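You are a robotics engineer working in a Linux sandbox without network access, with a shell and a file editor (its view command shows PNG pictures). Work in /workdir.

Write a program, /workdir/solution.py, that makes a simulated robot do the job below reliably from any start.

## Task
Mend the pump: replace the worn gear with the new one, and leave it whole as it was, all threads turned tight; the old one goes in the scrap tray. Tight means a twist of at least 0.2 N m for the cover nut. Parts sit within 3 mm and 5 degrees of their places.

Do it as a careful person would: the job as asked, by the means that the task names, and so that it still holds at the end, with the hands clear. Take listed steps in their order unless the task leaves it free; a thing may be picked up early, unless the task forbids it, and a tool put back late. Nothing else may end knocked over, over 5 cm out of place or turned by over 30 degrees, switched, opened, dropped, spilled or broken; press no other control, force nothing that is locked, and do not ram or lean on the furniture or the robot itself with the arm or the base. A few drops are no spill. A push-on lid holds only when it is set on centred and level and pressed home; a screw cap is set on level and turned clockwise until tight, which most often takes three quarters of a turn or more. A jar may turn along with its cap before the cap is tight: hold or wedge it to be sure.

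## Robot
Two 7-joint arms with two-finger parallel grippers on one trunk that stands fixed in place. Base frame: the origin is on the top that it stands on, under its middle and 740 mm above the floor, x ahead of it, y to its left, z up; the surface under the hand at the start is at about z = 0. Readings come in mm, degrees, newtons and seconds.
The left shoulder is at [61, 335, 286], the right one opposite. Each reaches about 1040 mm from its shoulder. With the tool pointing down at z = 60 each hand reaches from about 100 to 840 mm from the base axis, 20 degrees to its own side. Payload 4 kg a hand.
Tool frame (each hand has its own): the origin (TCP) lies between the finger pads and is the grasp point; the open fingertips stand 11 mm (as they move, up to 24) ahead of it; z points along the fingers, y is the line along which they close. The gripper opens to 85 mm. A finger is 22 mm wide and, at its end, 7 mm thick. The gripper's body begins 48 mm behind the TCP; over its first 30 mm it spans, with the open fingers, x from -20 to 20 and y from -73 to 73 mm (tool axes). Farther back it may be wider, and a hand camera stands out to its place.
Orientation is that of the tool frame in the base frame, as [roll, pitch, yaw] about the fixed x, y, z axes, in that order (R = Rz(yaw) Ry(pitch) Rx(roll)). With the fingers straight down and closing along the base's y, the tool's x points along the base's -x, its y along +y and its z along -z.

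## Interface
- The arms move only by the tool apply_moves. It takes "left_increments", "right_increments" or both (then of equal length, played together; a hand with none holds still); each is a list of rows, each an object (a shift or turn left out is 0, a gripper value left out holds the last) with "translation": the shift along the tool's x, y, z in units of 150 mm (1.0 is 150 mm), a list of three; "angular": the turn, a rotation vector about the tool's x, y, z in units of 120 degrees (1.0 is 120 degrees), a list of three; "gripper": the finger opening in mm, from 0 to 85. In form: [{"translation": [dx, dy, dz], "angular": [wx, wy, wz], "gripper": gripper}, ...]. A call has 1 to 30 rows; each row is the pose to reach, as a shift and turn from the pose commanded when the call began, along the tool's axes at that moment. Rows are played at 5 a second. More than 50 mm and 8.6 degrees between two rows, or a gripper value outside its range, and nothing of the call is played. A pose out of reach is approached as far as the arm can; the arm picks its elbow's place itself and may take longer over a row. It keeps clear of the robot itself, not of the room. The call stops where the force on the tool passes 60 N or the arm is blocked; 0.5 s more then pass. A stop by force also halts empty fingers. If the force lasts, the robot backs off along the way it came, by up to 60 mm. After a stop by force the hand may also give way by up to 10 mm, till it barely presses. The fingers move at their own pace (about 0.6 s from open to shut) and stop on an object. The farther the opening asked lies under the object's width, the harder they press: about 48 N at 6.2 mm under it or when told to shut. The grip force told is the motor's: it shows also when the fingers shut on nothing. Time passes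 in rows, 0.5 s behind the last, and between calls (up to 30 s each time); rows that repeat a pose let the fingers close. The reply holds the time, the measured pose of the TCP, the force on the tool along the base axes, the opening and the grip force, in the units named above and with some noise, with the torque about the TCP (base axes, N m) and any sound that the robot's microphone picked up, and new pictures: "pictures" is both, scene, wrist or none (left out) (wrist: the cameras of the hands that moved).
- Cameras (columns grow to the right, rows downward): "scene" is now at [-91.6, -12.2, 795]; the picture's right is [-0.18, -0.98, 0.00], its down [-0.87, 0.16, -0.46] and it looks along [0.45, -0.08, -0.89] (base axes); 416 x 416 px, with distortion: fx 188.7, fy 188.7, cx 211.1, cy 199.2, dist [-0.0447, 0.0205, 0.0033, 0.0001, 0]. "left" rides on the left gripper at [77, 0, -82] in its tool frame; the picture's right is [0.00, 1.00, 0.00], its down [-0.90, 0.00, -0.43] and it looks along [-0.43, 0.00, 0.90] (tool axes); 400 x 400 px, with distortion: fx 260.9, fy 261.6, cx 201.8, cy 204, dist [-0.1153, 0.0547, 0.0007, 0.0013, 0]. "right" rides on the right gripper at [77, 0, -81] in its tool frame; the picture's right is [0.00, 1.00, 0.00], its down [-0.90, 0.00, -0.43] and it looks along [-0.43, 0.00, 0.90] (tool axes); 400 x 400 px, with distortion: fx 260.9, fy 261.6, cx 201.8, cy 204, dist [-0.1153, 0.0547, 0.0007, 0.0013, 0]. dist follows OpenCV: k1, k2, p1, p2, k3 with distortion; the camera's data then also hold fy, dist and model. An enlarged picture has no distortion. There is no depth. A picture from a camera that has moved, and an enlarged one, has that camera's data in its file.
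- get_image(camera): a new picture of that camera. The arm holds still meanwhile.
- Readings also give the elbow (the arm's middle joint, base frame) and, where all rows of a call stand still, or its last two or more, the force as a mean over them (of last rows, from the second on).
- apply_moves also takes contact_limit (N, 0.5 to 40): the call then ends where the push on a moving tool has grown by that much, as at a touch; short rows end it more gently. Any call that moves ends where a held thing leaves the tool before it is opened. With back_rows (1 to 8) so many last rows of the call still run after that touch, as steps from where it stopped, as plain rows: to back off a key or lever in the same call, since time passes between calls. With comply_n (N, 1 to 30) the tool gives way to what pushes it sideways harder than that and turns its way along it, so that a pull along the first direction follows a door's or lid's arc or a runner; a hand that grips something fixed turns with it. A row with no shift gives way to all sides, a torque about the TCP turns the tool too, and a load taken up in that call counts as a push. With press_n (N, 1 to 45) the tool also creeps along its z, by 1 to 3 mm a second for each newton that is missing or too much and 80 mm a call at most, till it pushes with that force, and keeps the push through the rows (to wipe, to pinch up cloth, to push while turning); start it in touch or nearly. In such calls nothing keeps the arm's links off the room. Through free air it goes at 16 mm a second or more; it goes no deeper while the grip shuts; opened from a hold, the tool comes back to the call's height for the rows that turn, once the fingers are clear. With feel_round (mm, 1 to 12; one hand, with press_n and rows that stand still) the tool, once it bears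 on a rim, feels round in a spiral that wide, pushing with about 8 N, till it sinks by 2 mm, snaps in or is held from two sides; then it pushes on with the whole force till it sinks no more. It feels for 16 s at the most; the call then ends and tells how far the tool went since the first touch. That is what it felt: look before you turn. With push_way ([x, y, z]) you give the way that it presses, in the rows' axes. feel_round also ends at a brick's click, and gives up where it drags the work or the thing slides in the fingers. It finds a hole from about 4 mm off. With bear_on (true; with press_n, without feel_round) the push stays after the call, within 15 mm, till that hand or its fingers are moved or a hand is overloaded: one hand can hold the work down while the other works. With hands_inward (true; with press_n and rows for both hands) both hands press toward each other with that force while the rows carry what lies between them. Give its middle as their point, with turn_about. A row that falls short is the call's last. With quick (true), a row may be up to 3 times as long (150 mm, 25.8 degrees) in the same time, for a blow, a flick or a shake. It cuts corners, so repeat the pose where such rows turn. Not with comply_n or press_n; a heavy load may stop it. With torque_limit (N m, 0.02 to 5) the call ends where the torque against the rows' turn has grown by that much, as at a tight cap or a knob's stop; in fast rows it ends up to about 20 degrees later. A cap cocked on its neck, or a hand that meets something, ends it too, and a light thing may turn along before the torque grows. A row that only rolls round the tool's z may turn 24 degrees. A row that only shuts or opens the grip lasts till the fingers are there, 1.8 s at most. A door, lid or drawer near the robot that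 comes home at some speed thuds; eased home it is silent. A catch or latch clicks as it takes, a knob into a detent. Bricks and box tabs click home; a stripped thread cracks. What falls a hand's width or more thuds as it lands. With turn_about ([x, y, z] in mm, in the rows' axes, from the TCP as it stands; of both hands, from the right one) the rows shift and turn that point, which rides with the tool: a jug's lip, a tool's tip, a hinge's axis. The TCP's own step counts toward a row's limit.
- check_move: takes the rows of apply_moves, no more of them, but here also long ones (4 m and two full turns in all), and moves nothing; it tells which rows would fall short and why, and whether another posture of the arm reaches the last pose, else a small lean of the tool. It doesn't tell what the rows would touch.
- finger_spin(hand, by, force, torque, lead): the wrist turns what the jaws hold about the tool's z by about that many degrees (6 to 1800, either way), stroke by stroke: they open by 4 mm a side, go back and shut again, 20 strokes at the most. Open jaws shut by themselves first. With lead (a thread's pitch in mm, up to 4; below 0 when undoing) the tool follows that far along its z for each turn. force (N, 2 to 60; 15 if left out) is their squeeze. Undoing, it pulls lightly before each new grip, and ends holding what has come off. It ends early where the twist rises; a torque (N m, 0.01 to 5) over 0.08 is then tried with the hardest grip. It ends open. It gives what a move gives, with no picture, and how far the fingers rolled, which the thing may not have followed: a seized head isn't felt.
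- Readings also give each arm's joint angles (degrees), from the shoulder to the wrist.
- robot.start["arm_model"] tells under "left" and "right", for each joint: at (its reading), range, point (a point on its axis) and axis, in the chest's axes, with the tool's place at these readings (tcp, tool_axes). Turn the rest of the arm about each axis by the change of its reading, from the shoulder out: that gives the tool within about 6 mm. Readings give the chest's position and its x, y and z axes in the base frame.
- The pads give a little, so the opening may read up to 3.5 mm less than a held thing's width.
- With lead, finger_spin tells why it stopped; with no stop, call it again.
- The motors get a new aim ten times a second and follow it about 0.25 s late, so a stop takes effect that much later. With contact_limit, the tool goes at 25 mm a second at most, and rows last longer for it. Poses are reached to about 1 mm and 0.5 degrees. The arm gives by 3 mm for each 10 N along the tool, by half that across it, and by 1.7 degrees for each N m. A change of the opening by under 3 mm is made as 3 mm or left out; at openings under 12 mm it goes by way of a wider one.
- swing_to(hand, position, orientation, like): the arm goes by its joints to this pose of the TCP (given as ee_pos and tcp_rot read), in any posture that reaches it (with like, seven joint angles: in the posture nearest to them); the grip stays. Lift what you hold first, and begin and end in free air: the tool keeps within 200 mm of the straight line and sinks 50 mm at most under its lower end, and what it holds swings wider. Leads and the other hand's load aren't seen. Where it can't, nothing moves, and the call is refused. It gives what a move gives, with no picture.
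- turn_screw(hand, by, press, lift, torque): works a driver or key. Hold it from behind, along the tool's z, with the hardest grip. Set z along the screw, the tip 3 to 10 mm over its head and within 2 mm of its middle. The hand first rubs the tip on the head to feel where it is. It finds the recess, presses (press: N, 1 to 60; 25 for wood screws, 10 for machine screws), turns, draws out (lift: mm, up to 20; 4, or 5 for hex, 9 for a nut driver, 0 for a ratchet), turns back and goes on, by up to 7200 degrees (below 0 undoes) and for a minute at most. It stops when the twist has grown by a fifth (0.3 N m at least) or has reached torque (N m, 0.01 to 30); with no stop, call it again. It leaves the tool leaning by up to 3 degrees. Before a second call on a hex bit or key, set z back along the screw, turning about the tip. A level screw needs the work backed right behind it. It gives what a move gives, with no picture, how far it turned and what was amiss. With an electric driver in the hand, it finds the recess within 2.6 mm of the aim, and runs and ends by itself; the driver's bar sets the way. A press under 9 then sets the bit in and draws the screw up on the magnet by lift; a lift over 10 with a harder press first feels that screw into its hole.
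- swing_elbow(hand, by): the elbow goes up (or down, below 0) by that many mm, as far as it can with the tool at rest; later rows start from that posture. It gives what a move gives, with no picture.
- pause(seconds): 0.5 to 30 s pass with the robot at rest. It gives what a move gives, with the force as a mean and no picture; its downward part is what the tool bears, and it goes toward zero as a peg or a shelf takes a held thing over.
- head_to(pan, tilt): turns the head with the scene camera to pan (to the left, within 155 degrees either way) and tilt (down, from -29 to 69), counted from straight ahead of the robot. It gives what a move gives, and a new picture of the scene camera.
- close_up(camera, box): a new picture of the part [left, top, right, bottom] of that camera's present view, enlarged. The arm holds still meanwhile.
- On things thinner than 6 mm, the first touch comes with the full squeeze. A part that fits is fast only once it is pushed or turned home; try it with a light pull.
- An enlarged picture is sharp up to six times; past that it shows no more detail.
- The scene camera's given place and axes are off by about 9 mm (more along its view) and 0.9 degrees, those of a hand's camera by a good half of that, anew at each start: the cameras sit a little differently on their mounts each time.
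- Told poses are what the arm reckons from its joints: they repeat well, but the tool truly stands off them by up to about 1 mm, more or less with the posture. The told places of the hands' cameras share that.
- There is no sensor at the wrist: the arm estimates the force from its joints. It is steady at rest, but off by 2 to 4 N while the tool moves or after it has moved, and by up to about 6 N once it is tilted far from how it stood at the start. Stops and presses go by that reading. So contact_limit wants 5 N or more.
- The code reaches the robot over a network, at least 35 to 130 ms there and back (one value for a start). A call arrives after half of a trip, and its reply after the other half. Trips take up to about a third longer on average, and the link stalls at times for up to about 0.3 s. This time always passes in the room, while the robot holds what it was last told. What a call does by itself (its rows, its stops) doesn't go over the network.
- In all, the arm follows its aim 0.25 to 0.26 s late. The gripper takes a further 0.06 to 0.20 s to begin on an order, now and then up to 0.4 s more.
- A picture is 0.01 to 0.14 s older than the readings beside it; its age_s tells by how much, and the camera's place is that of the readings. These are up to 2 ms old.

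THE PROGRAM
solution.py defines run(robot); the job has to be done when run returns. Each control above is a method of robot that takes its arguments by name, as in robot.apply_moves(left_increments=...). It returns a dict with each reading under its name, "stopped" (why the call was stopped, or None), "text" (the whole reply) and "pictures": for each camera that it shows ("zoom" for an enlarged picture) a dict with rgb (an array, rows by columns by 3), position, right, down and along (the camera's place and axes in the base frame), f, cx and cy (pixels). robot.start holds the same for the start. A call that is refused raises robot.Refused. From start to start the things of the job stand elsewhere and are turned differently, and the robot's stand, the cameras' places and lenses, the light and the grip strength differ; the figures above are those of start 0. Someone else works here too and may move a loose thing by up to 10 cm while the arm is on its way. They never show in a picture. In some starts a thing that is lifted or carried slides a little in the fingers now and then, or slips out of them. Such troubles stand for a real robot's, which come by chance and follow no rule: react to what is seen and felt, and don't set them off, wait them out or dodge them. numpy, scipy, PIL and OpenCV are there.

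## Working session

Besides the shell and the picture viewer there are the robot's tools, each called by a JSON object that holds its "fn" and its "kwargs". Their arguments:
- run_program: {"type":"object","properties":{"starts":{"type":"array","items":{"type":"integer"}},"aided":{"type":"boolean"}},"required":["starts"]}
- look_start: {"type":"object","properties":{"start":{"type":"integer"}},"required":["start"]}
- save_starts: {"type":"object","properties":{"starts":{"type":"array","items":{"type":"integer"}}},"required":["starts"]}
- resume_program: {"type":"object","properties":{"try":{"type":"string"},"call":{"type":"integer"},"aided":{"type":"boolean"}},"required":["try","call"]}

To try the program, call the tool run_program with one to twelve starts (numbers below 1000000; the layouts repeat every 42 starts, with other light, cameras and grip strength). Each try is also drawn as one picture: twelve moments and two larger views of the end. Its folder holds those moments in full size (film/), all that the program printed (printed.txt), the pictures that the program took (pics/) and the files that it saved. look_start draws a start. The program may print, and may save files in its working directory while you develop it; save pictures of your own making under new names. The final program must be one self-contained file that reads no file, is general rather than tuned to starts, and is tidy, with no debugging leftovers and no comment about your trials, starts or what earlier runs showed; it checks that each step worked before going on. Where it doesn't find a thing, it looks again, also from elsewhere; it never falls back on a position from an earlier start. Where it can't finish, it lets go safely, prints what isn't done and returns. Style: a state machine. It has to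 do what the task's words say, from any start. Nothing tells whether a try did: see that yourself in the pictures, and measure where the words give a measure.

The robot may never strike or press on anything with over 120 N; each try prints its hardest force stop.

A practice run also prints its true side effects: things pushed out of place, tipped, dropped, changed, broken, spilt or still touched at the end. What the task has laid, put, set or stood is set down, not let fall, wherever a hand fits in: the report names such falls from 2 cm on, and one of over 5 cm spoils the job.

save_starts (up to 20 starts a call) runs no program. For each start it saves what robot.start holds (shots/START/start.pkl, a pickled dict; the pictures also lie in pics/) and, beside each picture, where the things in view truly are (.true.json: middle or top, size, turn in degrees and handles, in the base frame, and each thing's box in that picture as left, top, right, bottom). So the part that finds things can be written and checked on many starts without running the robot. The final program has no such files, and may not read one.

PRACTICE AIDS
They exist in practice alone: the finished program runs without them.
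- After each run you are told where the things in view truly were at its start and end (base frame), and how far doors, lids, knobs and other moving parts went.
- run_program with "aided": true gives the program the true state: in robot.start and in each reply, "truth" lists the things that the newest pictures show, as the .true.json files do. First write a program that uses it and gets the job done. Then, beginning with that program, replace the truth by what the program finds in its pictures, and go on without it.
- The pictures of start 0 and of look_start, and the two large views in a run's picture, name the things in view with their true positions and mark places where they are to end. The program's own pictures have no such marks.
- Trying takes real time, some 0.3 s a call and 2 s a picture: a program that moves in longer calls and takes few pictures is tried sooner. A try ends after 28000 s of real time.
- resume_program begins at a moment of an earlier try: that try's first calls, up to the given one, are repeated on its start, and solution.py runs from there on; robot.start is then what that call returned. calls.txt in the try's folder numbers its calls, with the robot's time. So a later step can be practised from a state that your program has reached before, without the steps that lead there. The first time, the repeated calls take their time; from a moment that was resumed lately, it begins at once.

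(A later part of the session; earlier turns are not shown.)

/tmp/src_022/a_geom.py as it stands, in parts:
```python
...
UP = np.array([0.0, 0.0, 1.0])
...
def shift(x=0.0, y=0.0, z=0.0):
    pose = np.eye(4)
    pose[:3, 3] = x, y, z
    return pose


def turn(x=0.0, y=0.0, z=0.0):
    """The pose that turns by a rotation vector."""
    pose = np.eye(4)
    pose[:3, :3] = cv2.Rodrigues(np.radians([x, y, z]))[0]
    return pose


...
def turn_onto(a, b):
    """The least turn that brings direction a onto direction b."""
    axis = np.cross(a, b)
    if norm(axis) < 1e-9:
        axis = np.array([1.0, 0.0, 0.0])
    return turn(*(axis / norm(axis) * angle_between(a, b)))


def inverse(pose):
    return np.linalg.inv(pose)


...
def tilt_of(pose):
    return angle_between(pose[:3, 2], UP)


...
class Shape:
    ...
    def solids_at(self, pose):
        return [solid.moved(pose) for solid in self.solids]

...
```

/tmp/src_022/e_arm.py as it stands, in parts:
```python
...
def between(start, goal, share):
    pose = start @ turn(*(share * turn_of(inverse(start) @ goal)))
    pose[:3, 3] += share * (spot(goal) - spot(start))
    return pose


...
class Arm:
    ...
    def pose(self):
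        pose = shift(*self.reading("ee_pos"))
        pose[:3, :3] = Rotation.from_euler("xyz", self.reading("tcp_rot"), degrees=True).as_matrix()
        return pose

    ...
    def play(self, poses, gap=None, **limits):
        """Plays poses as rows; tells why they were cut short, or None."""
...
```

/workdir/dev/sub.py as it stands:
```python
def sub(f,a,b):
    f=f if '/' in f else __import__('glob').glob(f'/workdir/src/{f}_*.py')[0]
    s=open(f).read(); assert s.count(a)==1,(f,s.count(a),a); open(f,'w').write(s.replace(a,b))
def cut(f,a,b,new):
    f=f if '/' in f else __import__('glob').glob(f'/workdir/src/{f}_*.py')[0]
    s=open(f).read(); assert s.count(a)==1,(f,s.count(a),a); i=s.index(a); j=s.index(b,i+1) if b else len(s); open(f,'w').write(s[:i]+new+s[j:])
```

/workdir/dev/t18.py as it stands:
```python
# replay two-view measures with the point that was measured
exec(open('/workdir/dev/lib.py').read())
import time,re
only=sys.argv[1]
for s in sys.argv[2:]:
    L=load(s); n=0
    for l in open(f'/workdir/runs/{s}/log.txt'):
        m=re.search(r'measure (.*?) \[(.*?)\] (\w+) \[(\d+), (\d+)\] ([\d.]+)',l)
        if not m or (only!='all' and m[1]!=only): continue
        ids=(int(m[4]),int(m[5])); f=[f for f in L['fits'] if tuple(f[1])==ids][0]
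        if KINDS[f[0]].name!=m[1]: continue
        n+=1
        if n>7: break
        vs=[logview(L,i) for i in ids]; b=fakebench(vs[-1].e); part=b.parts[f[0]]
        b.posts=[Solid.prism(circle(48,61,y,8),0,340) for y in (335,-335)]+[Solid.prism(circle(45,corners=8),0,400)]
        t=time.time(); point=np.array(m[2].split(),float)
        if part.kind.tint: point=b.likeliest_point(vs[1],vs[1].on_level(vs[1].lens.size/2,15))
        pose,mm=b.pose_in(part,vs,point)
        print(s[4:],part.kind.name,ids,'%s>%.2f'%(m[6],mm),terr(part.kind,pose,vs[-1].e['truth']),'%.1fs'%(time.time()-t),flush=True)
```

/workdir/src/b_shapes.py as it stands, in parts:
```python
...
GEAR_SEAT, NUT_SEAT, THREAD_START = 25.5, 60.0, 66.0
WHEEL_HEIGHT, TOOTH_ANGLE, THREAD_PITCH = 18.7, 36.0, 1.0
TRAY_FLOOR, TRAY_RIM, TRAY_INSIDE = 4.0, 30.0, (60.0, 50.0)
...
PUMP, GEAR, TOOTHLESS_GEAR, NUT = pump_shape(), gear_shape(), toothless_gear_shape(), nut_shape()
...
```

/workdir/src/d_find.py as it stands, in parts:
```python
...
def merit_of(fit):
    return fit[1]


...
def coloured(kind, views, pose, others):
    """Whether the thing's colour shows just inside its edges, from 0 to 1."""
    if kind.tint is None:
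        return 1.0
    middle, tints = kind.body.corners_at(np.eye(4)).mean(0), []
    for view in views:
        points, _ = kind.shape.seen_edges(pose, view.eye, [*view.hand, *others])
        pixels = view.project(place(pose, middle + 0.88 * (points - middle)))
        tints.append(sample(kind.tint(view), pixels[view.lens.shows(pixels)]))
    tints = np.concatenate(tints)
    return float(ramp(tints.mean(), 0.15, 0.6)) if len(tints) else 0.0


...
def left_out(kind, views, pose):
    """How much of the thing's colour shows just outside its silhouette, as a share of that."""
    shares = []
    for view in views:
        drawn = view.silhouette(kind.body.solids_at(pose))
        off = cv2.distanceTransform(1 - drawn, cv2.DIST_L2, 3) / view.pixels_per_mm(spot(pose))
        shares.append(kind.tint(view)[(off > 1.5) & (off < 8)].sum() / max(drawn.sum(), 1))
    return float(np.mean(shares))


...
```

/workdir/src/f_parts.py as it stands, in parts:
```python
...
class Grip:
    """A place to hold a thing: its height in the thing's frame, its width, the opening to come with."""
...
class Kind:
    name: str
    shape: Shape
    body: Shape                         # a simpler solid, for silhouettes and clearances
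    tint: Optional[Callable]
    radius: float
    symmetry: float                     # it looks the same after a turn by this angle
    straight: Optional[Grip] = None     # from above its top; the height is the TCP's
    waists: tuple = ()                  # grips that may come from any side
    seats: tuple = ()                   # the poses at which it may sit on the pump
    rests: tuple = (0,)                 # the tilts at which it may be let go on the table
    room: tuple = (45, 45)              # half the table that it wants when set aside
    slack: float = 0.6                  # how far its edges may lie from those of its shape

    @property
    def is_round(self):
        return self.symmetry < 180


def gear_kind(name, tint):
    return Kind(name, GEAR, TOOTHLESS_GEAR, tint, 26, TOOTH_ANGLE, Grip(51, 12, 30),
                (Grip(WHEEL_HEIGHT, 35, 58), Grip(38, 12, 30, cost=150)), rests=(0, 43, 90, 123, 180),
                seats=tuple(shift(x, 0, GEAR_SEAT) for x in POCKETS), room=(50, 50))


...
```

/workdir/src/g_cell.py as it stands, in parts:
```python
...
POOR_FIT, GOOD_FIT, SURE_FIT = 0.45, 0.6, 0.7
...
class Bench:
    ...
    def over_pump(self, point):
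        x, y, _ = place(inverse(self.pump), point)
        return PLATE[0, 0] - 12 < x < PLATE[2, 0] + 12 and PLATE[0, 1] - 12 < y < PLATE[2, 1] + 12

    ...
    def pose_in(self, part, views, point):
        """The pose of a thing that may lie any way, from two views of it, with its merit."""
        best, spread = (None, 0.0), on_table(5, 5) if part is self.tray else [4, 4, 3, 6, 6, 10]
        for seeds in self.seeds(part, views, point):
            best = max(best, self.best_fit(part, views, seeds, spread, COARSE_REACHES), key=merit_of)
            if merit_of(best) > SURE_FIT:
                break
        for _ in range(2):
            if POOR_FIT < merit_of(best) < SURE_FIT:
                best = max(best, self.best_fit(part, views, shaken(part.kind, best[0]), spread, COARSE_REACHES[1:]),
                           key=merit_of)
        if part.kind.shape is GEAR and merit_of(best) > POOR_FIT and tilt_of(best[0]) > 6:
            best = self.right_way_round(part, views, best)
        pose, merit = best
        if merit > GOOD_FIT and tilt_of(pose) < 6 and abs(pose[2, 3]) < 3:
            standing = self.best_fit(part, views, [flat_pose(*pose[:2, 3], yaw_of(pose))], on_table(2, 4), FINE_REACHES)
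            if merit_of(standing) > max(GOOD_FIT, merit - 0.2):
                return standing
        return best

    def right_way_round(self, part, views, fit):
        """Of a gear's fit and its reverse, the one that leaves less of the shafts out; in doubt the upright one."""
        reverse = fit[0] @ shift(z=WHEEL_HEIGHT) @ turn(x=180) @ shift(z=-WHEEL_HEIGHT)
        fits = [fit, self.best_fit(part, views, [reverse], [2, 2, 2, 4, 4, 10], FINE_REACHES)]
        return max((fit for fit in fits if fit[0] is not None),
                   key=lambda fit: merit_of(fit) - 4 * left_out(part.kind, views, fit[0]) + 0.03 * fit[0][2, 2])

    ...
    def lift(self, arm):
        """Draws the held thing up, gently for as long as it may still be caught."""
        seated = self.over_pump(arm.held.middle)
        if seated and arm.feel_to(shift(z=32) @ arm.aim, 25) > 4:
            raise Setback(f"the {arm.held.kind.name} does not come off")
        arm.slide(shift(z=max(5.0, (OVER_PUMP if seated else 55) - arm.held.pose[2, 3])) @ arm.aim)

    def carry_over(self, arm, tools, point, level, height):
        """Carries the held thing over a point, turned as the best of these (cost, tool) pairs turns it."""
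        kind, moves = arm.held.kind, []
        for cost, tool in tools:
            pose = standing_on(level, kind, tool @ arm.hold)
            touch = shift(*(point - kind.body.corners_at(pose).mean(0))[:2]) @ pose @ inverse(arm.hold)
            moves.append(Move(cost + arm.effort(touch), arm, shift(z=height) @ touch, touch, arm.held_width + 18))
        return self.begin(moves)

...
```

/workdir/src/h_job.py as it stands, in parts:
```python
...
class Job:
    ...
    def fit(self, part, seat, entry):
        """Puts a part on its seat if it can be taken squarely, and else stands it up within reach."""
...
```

View /tmp/a.png

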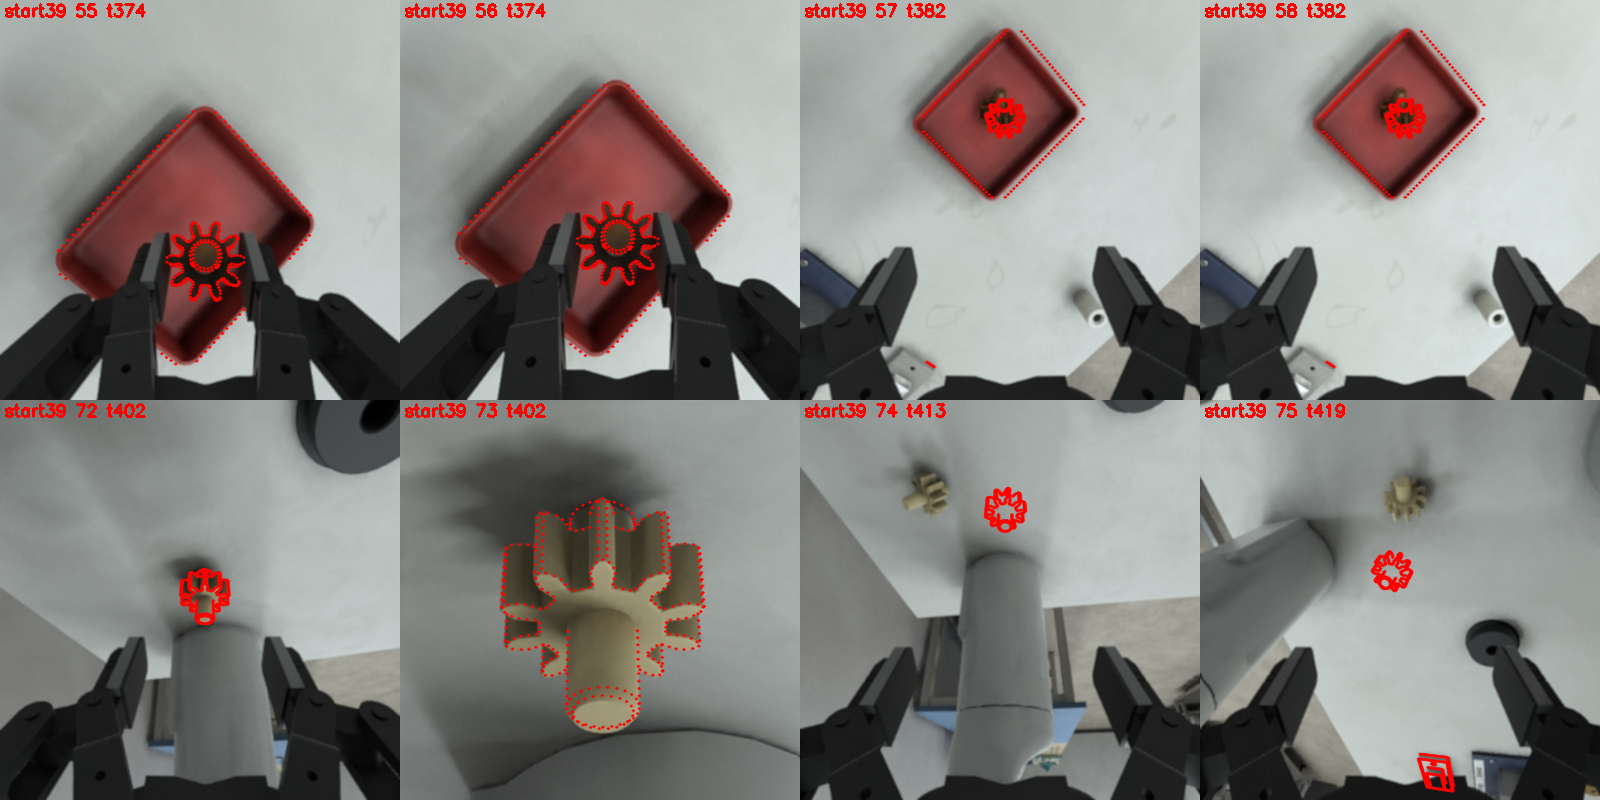

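```bash
cd /workdir; cat > /tmp/e.py <<'E'
exec(open('dev/sub.py').read())
sub('g','''        if part.kind.shape is GEAR and merit_of(best) > POOR_FIT and tilt_of(best[0]) > 6:
''','''        if part.kind.waists and merit_of(best) > POOR_FIT and tilt_of(best[0]) > 6:
''')
cut('g','''        """Of a gear's fit and its reverse''','''        fits = [fit, self.best_fit''','''        """Of a fit and its reverse, the one that leaves less of the thing out; in doubt the upright one."""
        waist = shift(z=part.kind.waists[0].height)
        reverse = fit[0] @ waist @ turn(x=180) @ inverse(waist)
''')
sub('d','''    shares = []
    for view in views:
        drawn = view''','''    if kind.tint is None:
        return 0.0
    shares = []
    for view in views:
        drawn = view''')
sub('b','WHEEL_HEIGHT, TOOTH_ANGLE, THREAD_PITCH = 18.7, 36.0, 1.0','TOOTH_ANGLE, THREAD_PITCH = 36.0, 1.0')
sub('f','Grip(WHEEL_HEIGHT, 35, 58)','Grip(18.7, 35, 58)')
sub('f','''    waists: tuple = ()                  # grips that may come from any side
''','''    waists: tuple = ()                  # grips that may come from any side; the first is at its widest
''')
sub('g','''        seated = self.over_pump(arm.held.middle)
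''','''        seated = self.over_pump(arm.held.middle)
        if seated and 3 < tilt_of(arm.held.pose) < 20:
            self.level_out(arm)
''')
sub('g','''    def carry_over(self''','''    def level_out(self, arm):
        """Frees a cocked thing by raising its low side."""
        part = arm.held
        corners = part.kind.body.solids_at(part.pose)[0].corners
        pivot = shift(*corners[corners[:, 2].argmax()])
        level = pivot @ turn_onto(part.pose[:3, 2], UP) @ inverse(pivot) @ arm.aim
        arm.play([between(arm.aim, level, share) for share in np.linspace(0.2, 1, 5)], contact_limit=25)

    def carry_over(self''')
E
python3 /tmp/e.py; sed -i 's/if n>7: break/if n>4: break/' dev/t18.py; python3 dev/t18.py cover 025_start1 025_start35 025_start16 > /tmp/o1 2>&1 & python3 dev/t18.py 'cover nut' 025_start{1,7,12,16,20,27,37} 021_start38 > /tmp/o2 2>&1; wait; cat /tmp/o1 /tmp/o2
```

```text
start1 cover (36, 38) 0.78>0.85 err [-0.4  -0.07 -0.26] dyaw 0.0 tilt 10.7/11 3.1s
start1 cover (44, 46) 0.78>0.88 err [-0.41 -0.16 -0.16] dyaw -0.1 tilt 10.9/11 0.2s
start1 cover (52, 54) 0.90>0.90 err [-0.48 -0.2  -0.09] dyaw -0.0 tilt 10.6/11 2.9s
start1 cover (60, 62) 0.85>0.85 err [-0.21 -0.97  0.38] dyaw -0.2 tilt 10.7/11 0.2s
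start35 cover (36, 38) 0.79>0.78 err [ 0.6  -0.77  0.  ] dyaw 0.3 tilt 0.0/0 1.1s
start35 cover (102, 104) 0.50>0.49 err [-102.86   18.68   69.34] dyaw -53.2 tilt 5.6/180 12.1s
start35 cover (106, 108) 0.86>0.86 err [-0.47 -0.05  0.52] dyaw -0.1 tilt 178.1/180 1.0s
start35 cover (114, 116) 0.91>0.91 err [ 0.44 -0.61  0.21] dyaw 0.2 tilt 179.7/180 0.2s
start16 cover (39, 41) 0.82>0.82 err [ 0.61 -1.64  0.  ] dyaw -0.2 tilt 0.0/0 1.2s
start16 cover (98, 100) 0.74>0.74 err [-0.26 -1.67  0.57] dyaw 0.2 tilt 0.5/0 0.1s
start1 cover nut (23, 25) 0.88>0.88 err [ 0.75 -0.29 -1.86] dyaw -2.4 tilt 69.9/71 1.1s
start1 cover nut (175, 177) 0.91>0.84 err [-0.12 -0.77 -0.5 ] dyaw -6.3 tilt 0.0/0 0.1s
start1 cover nut (188, 190) 0.82>0.82 err [ 0.43 -0.38 -2.61] dyaw 5.5 tilt 69.9/71 0.9s
start7 cover nut (23, 25) 0.98>0.98 err [ 0.45  0.27 -1.04] dyaw -6.9 tilt 0.3/0 0.1s
start7 cover nut (35, 37) 0.85>0.85 err [ 0.18 -0.39 -1.65] dyaw -0.0 tilt 179.2/180 0.9s
start7 cover nut (144, 146) 0.00>0.00 no truth 1.7s
start7 cover nut (150, 152) 0.80>0.80 err [-0.51 -0.05 -1.49] dyaw 0.7 tilt 91.3/90 0.9s
start12 cover nut (21, 23) 0.94>0.94 err [ 0.88  0.75 -0.22] dyaw -5.3 tilt 0.4/0 0.1s
start12 cover nut (126, 128) 0.87>0.77 err [ 0.28  0.05 -0.5 ] dyaw -2.1 tilt 0.0/0 1.2s
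start12 cover nut (133, 135) 0.75>0.75 err [ 0.75 -1.18  1.31] dyaw -6.5 tilt 92.2/90 0.9s
start12 cover nut (141, 143) 0.90>0.90 err [-0.1  -0.1  -1.09] dyaw -3.3 tilt 70.5/71 0.1s
start16 cover nut (26, 28) 0.87>0.86 err [ 1.31 -0.63  0.45] dyaw 7.0 tilt 1.5/0 2.8s
start16 cover nut (105, 107) 0.23>0.25 err [-2.62  4.24  2.79] dyaw -1.0 tilt 177.7/180 2.5s
start16 cover nut (109, 111) 0.86>0.86 err [ 0.14 -1.19 -0.29] dyaw 3.0 tilt 71.3/71 1.0s
start16 cover nut (127, 129) 0.81>0.81 err [ 0.55 -0.84 -0.27] dyaw -1.0 tilt 179.0/180 1.1s
start20 cover nut (90, 92) 0.77>0.76 err [ 0.56 -0.78 -0.5 ] dyaw -6.0 tilt 0.0/0 1.1s
start20 cover nut (105, 107) 0.95>0.95 err [-0.51  0.89 -1.03] dyaw -6.5 tilt 0.9/0 0.1s
start27 cover nut (26, 28) 0.88>0.88 err [ 0.48 -1.33 -0.94] dyaw -6.1 tilt 71.4/71 0.9s
start27 cover nut (91, 93) 0.85>0.85 err [-1.23 -0.2   0.25] dyaw -6.0 tilt 155.2/154 1.0s
start27 cover nut (99, 101) 0.86>0.86 err [-0.63 -0.6   0.15] dyaw -0.2 tilt 91.0/90 0.1s
start37 cover nut (26, 28) 0.86>0.86 err [-0.04 -0.37 -0.74] dyaw -4.0 tilt 3.5/0 1.3s
start37 cover nut (36, 38) 0.84>0.84 err [-0.33 -0.87 -0.36] dyaw 5.1 tilt 71.6/71 1.0s
start37 cover nut (127, 129) 0.86>0.86 err [-0.73 -1.31 -1.59] dyaw 0.5 tilt 69.9/71 1.0s
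start37 cover nut (149, 151) 0.83>0.83 err [ 0.16 -0.96 -1.32] dyaw -4.0 tilt 179.1/180 0.9s
start38 cover nut (23, 25) 0.93>0.93 err [ 0.29 -0.26 -0.69] dyaw -4.0 tilt 0.7/0 1.1s
start38 cover nut (32, 34) 0.91>0.91 err [-1.06  1.42 -1.26] dyaw -2.0 tilt 0.9/0 2.7s
start38 cover nut (41, 43) 0.96>0.96 err [-1.    0.14 -1.35] dyaw -1.0 tilt 1.4/0 0.9s
start38 cover nut (50, 52) 0.92>0.92 err [-1.28  0.19 -1.95] dyaw -1.3 tilt 1.0/0 0.1s
```

```bash
cd /workdir && ls && wc -l src/*.py && cat dev/build.sh && cat dev/drops.py && cat dev/hook.py
```

```text
dev
log.txt
pics
runs
shots
solution.py
src
start0
  214 src/a_geom.py
  132 src/b_shapes.py
  198 src/c_view.py
  255 src/d_find.py
  268 src/e_arm.py
  153 src/f_parts.py
  627 src/g_cell.py
  338 src/h_job.py
 2185 total
#!/bin/bash
# build.sh final | dev [stop state]
cd /workdir; cat src/*.py > solution.py
if [ "$1" = dev ]; then sed "s/^STOP_AT = None/STOP_AT = ${2:+\'$2\'}${2:-None}/; s/'$2'$2/'$2'/" dev/hook.py >> solution.py; fi
python3 -c "import ast;ast.parse(open('solution.py').read())" && wc -l solution.py

# ---- DEV ONLY: test drops
MOST_SETBACKS = 24
CHANCE = {'cover nut': 0.5, 'cover': 0.9, 'new gear': 0.9, 'worn gear': 0.9}
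def _rng():
    if 'rng' not in _S: _S['rng'] = np.random.default_rng(int(_S['link'].start['pictures']['scene']['rgb'].sum()) + SEED)
    return _S['rng']
SEED = 0
def _held(r, arm, part, width):
    key = (_S['state'][0].replace('park_nut', 'undo_nut'), _S['state'][1]); done = _S.setdefault('dropped', set()); _S['fuse'] = None
    if key not in done:
        done.add(key)
        if _rng().random() < CHANCE[part.kind.name]:
            _S['fuse'] = int(_rng().integers(4, 17) if _S['job'].bench.over_pump(part.middle) else _rng().integers(1, 11))
_wrap(Arm, 'take_hold', _held)
_play = Arm.play
def _play2(arm, poses, gap=None, **limits):
    k = _S.get('fuse')
    if arm.held and k is not None and 'press_n' not in limits:
        if k < len(poses):
            _S['fuse'] = None; rows = arm.rows(poses[:k + 3])
            for row in list(rows.values())[0][k:]: row['gripper'] = arm.held_width + 12
            _say('  TEST DROP', arm.held.kind.name, spot(poses[k] @ arm.hold))
            arm.link.call('apply_moves', **rows, **limits); arm.aim = arm.pose
            return _play(arm, [arm.aim], 0) or 'cut'
        _S['fuse'] = k - len(poses)
    return _play(arm, poses, gap, **limits)
Arm.play = _play2
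def _skip(j):
    j.stud = 1 - j.stud
    return State.START_NUT if j.stud else State.INSPECT
Job.tighten_nut = _skip


# ======================= DEV ONLY =======================
import pickle as _pk, time as _tm, traceback as _tb
np.set_printoptions(precision=1, suppress=True, linewidth=200)
_LOG = []; _S = {}
def _clock(): return _S['link'].readings.get('clock', 0) if 'link' in _S else 0
_OUT = open('log.txt', 'w'); _print = print
def print(*a):
    _print('[%4.0f]' % _clock(), *a, file=_OUT, flush=True)
    if str(a[0]).startswith('Setback'):
        _S['setbacks'] = _S.get('setbacks', 0) + 1
        if _S['setbacks'] > MOST_SETBACKS: raise KeyboardInterrupt
    if str(a[0]).startswith(('The pump', 'Not done')): _print(str(a[0])[:60])
_say = print; MOST_SETBACKS = 4
def _fmt(p): return 'None' if p is None else '%s y%.1f t%.1f' % (spot(p), yaw_of(p), tilt_of(p))
_NAMES = {'cover': 'pump cover'}
def _truth(part):
    T = [t for t in _S.get('truth', []) if t['name'] == _NAMES.get(part.kind.name, part.kind.name) and 'centre' in t]
    if not T or part.pose is None: return ''
    c = place(part.pose, [0, 0, {'cover': 11, 'cover nut': 13.5, 'scrap tray': 15}.get(part.kind.name, 21.5)])
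    t = min(T, key=lambda t: norm(c - t['centre']))
    return 'err %s dyaw %.1f ttilt %s' % (c - t['centre'], wrap(yaw_of(part.pose) - t['yaw'], part.kind.symmetry), t.get('tilt'))
def _wrap(cls, name, after):
    f = getattr(cls, name)
    def g(*a, **k):
        r = f(*a, **k); after(r, *a, **k); return r
    setattr(cls, name, g)
def _call(r, link, name, **k):
    _S['link'] = link; _S['n'] = _S.get('n', 0) + 1
    if 'truth' in r: _S['truth'] = r['truth']
    if name == 'check_move':
        for key in r:
            if 'fall short' in key: _S['short'] = _S.get('short', 0) + 1; _S['short'] % 5 == 1 and _say('   check_move:', str(r[key])[:150])
    elif r.get('stopped') and 'force on the tool changed' not in r['stopped'] or 'heard' in r['text'] or 'feel_round' in k or name == 'finger_spin':
        _say('   ', name, [x for x in k if 'incr' not in x], [l[:170] for l in r['text'].split('\n') if not l.startswith(('chest', 'head', 'left_', 'right_', 'left joints', 'right joints', 'truth', 'clock'))])
_wrap(Link, 'call', _call)
def _view(v, cam, pic):
    v.idx = len(_LOG); a = cam.arm
    b = _S['job'].bench
    _LOG.append(dict(cam=cam.name, pic={**pic, 'rgb': cv2.imencode('.png', pic['rgb'])[1]}, told=v.told, corr=cam.correction, tc=v.table_colour, tool=a and a.pose, gap=a and a.gap, truth=_S.get('truth'), clock=_clock(),
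                     pump=b.pump, leaflet=b.leaflet, parts=[(p.pose, p.sure) for p in b.parts], held=a and a.held and b.parts.index(a.held)))
_wrap(Camera, 'view_of', _view)
def _bf(r, b, part, views, seeds, *a):
    ids = [v.idx for v in views]; _S['merit'] = max(r[1], _S['merit']) if ids == _S.get('views') else r[1]; _S['views'] = ids; _S.setdefault('fits', []).append((b.parts.index(part), _S['views'], seeds, a, r))
_wrap(Bench, 'best_fit', _bf)
_wrap(Bench, 'check', lambda r, b, arm, p: _say('  check', p.kind.name, _S['views'], '%.2f' % _S['merit'], _fmt(p.pose), _truth(p)))
_wrap(Bench, 'check_hold', lambda r, b, arm: _say('  hold', arm.held.kind.name, _S['views'], '%.2f' % _S['merit'], spot(arm.hold), 'tilt %.1f' % lean_of(arm.hold), _truth(arm.held)))
_wrap(Bench, 'measure', lambda r, b, p, pt: _say('  measure', p.kind.name, pt, r, _S.get('views'), '%.2f' % _S.get('merit', 0), _fmt(p.pose), _truth(p)))
_wrap(Bench, 'calibrate', lambda r, b, arm: _say('  calibrate', arm.side, spot(b.cameras[arm].correction), turn_of(b.cameras[arm].correction).round(2).tolist(), 'pump', _fmt(b.pump)))
_wrap(Bench, 'free_spot', lambda r, b, p, arms: _say('  spot', p.kind.name, spot(r)[:2], 'view', len(_LOG) - 1))
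_wrap(Bench, 'take', lambda r, b, p, m: _say('  take', p.kind.name, r and (r.side, 'lean %.0f gap %.1f' % (lean_of(r.aim), r.gap)), len(m)))
_wrap(Bench, 'lower', lambda r, b, m: _say('  lowered', 'lean %.0f' % lean_of(m.touch), 'short', _S['short_by']))
_wrap(Bench, 'push_home', lambda r, b, arm, tool: _say('  push_home', r, spot(arm.pose) - spot(tool), _truth(arm.held)))
_wrap(Arm, 'unwind', lambda r, a: _say('  UNWIND', a.side, a.reading('joint angles'), spot(a.pose)))
def _wound(r, a, *x, **k):
    w = a.is_wound_up()
    if w != _S.get(('w', a.side), False): _S['w', a.side] = w; _say('  wound', a.side, w, a.reading('joint angles'))
_wrap(Arm, 'travel', _wound)
_wrap(Arm, 'feel_to', lambda r, *a: _S.__setitem__('short_by', round(r, 1)))
_wrap(Job, 'nut_is_free', lambda r, j: _say('  free?', r, _truth(j.nut)))
_wrap(Job, 'survey', lambda r, j: _say('  survey pump', _fmt(j.bench.pump), 'leaflet', _fmt(j.bench.leaflet), 'tray', _fmt(j.bench.tray.pose), j.bench.worker.side))
def _announce(name):
    f = getattr(Job, name)
    def g(j):
        if _S.get('state') != (name, j.stud): _S['state'] = (name, j.stud); _say(name.upper(), j.stud, 'call', _S.get('n'))
        if name == STOP_AT: raise KeyboardInterrupt
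        return f(j)
    setattr(Job, name, g)
STOP_AT = None
for _st in list(State)[:-1]: _announce(_st.name.lower())
def run(robot):
    j = _S['job'] = Job(robot)
    try: j.run()
    except KeyboardInterrupt: pass
    except Exception: print(_tb.format_exc()); _print('CRASH')
    _pk.dump(dict(v2=1, views=_LOG, fits=_S.get('fits')), open('log.pkl', 'wb'))
    _say('cpu %.0f s, %d pictures' % (_tm.process_time(), len(_LOG)))
    _print(_S.get('state'), 'setbacks', _S.get('setbacks', 0))
```

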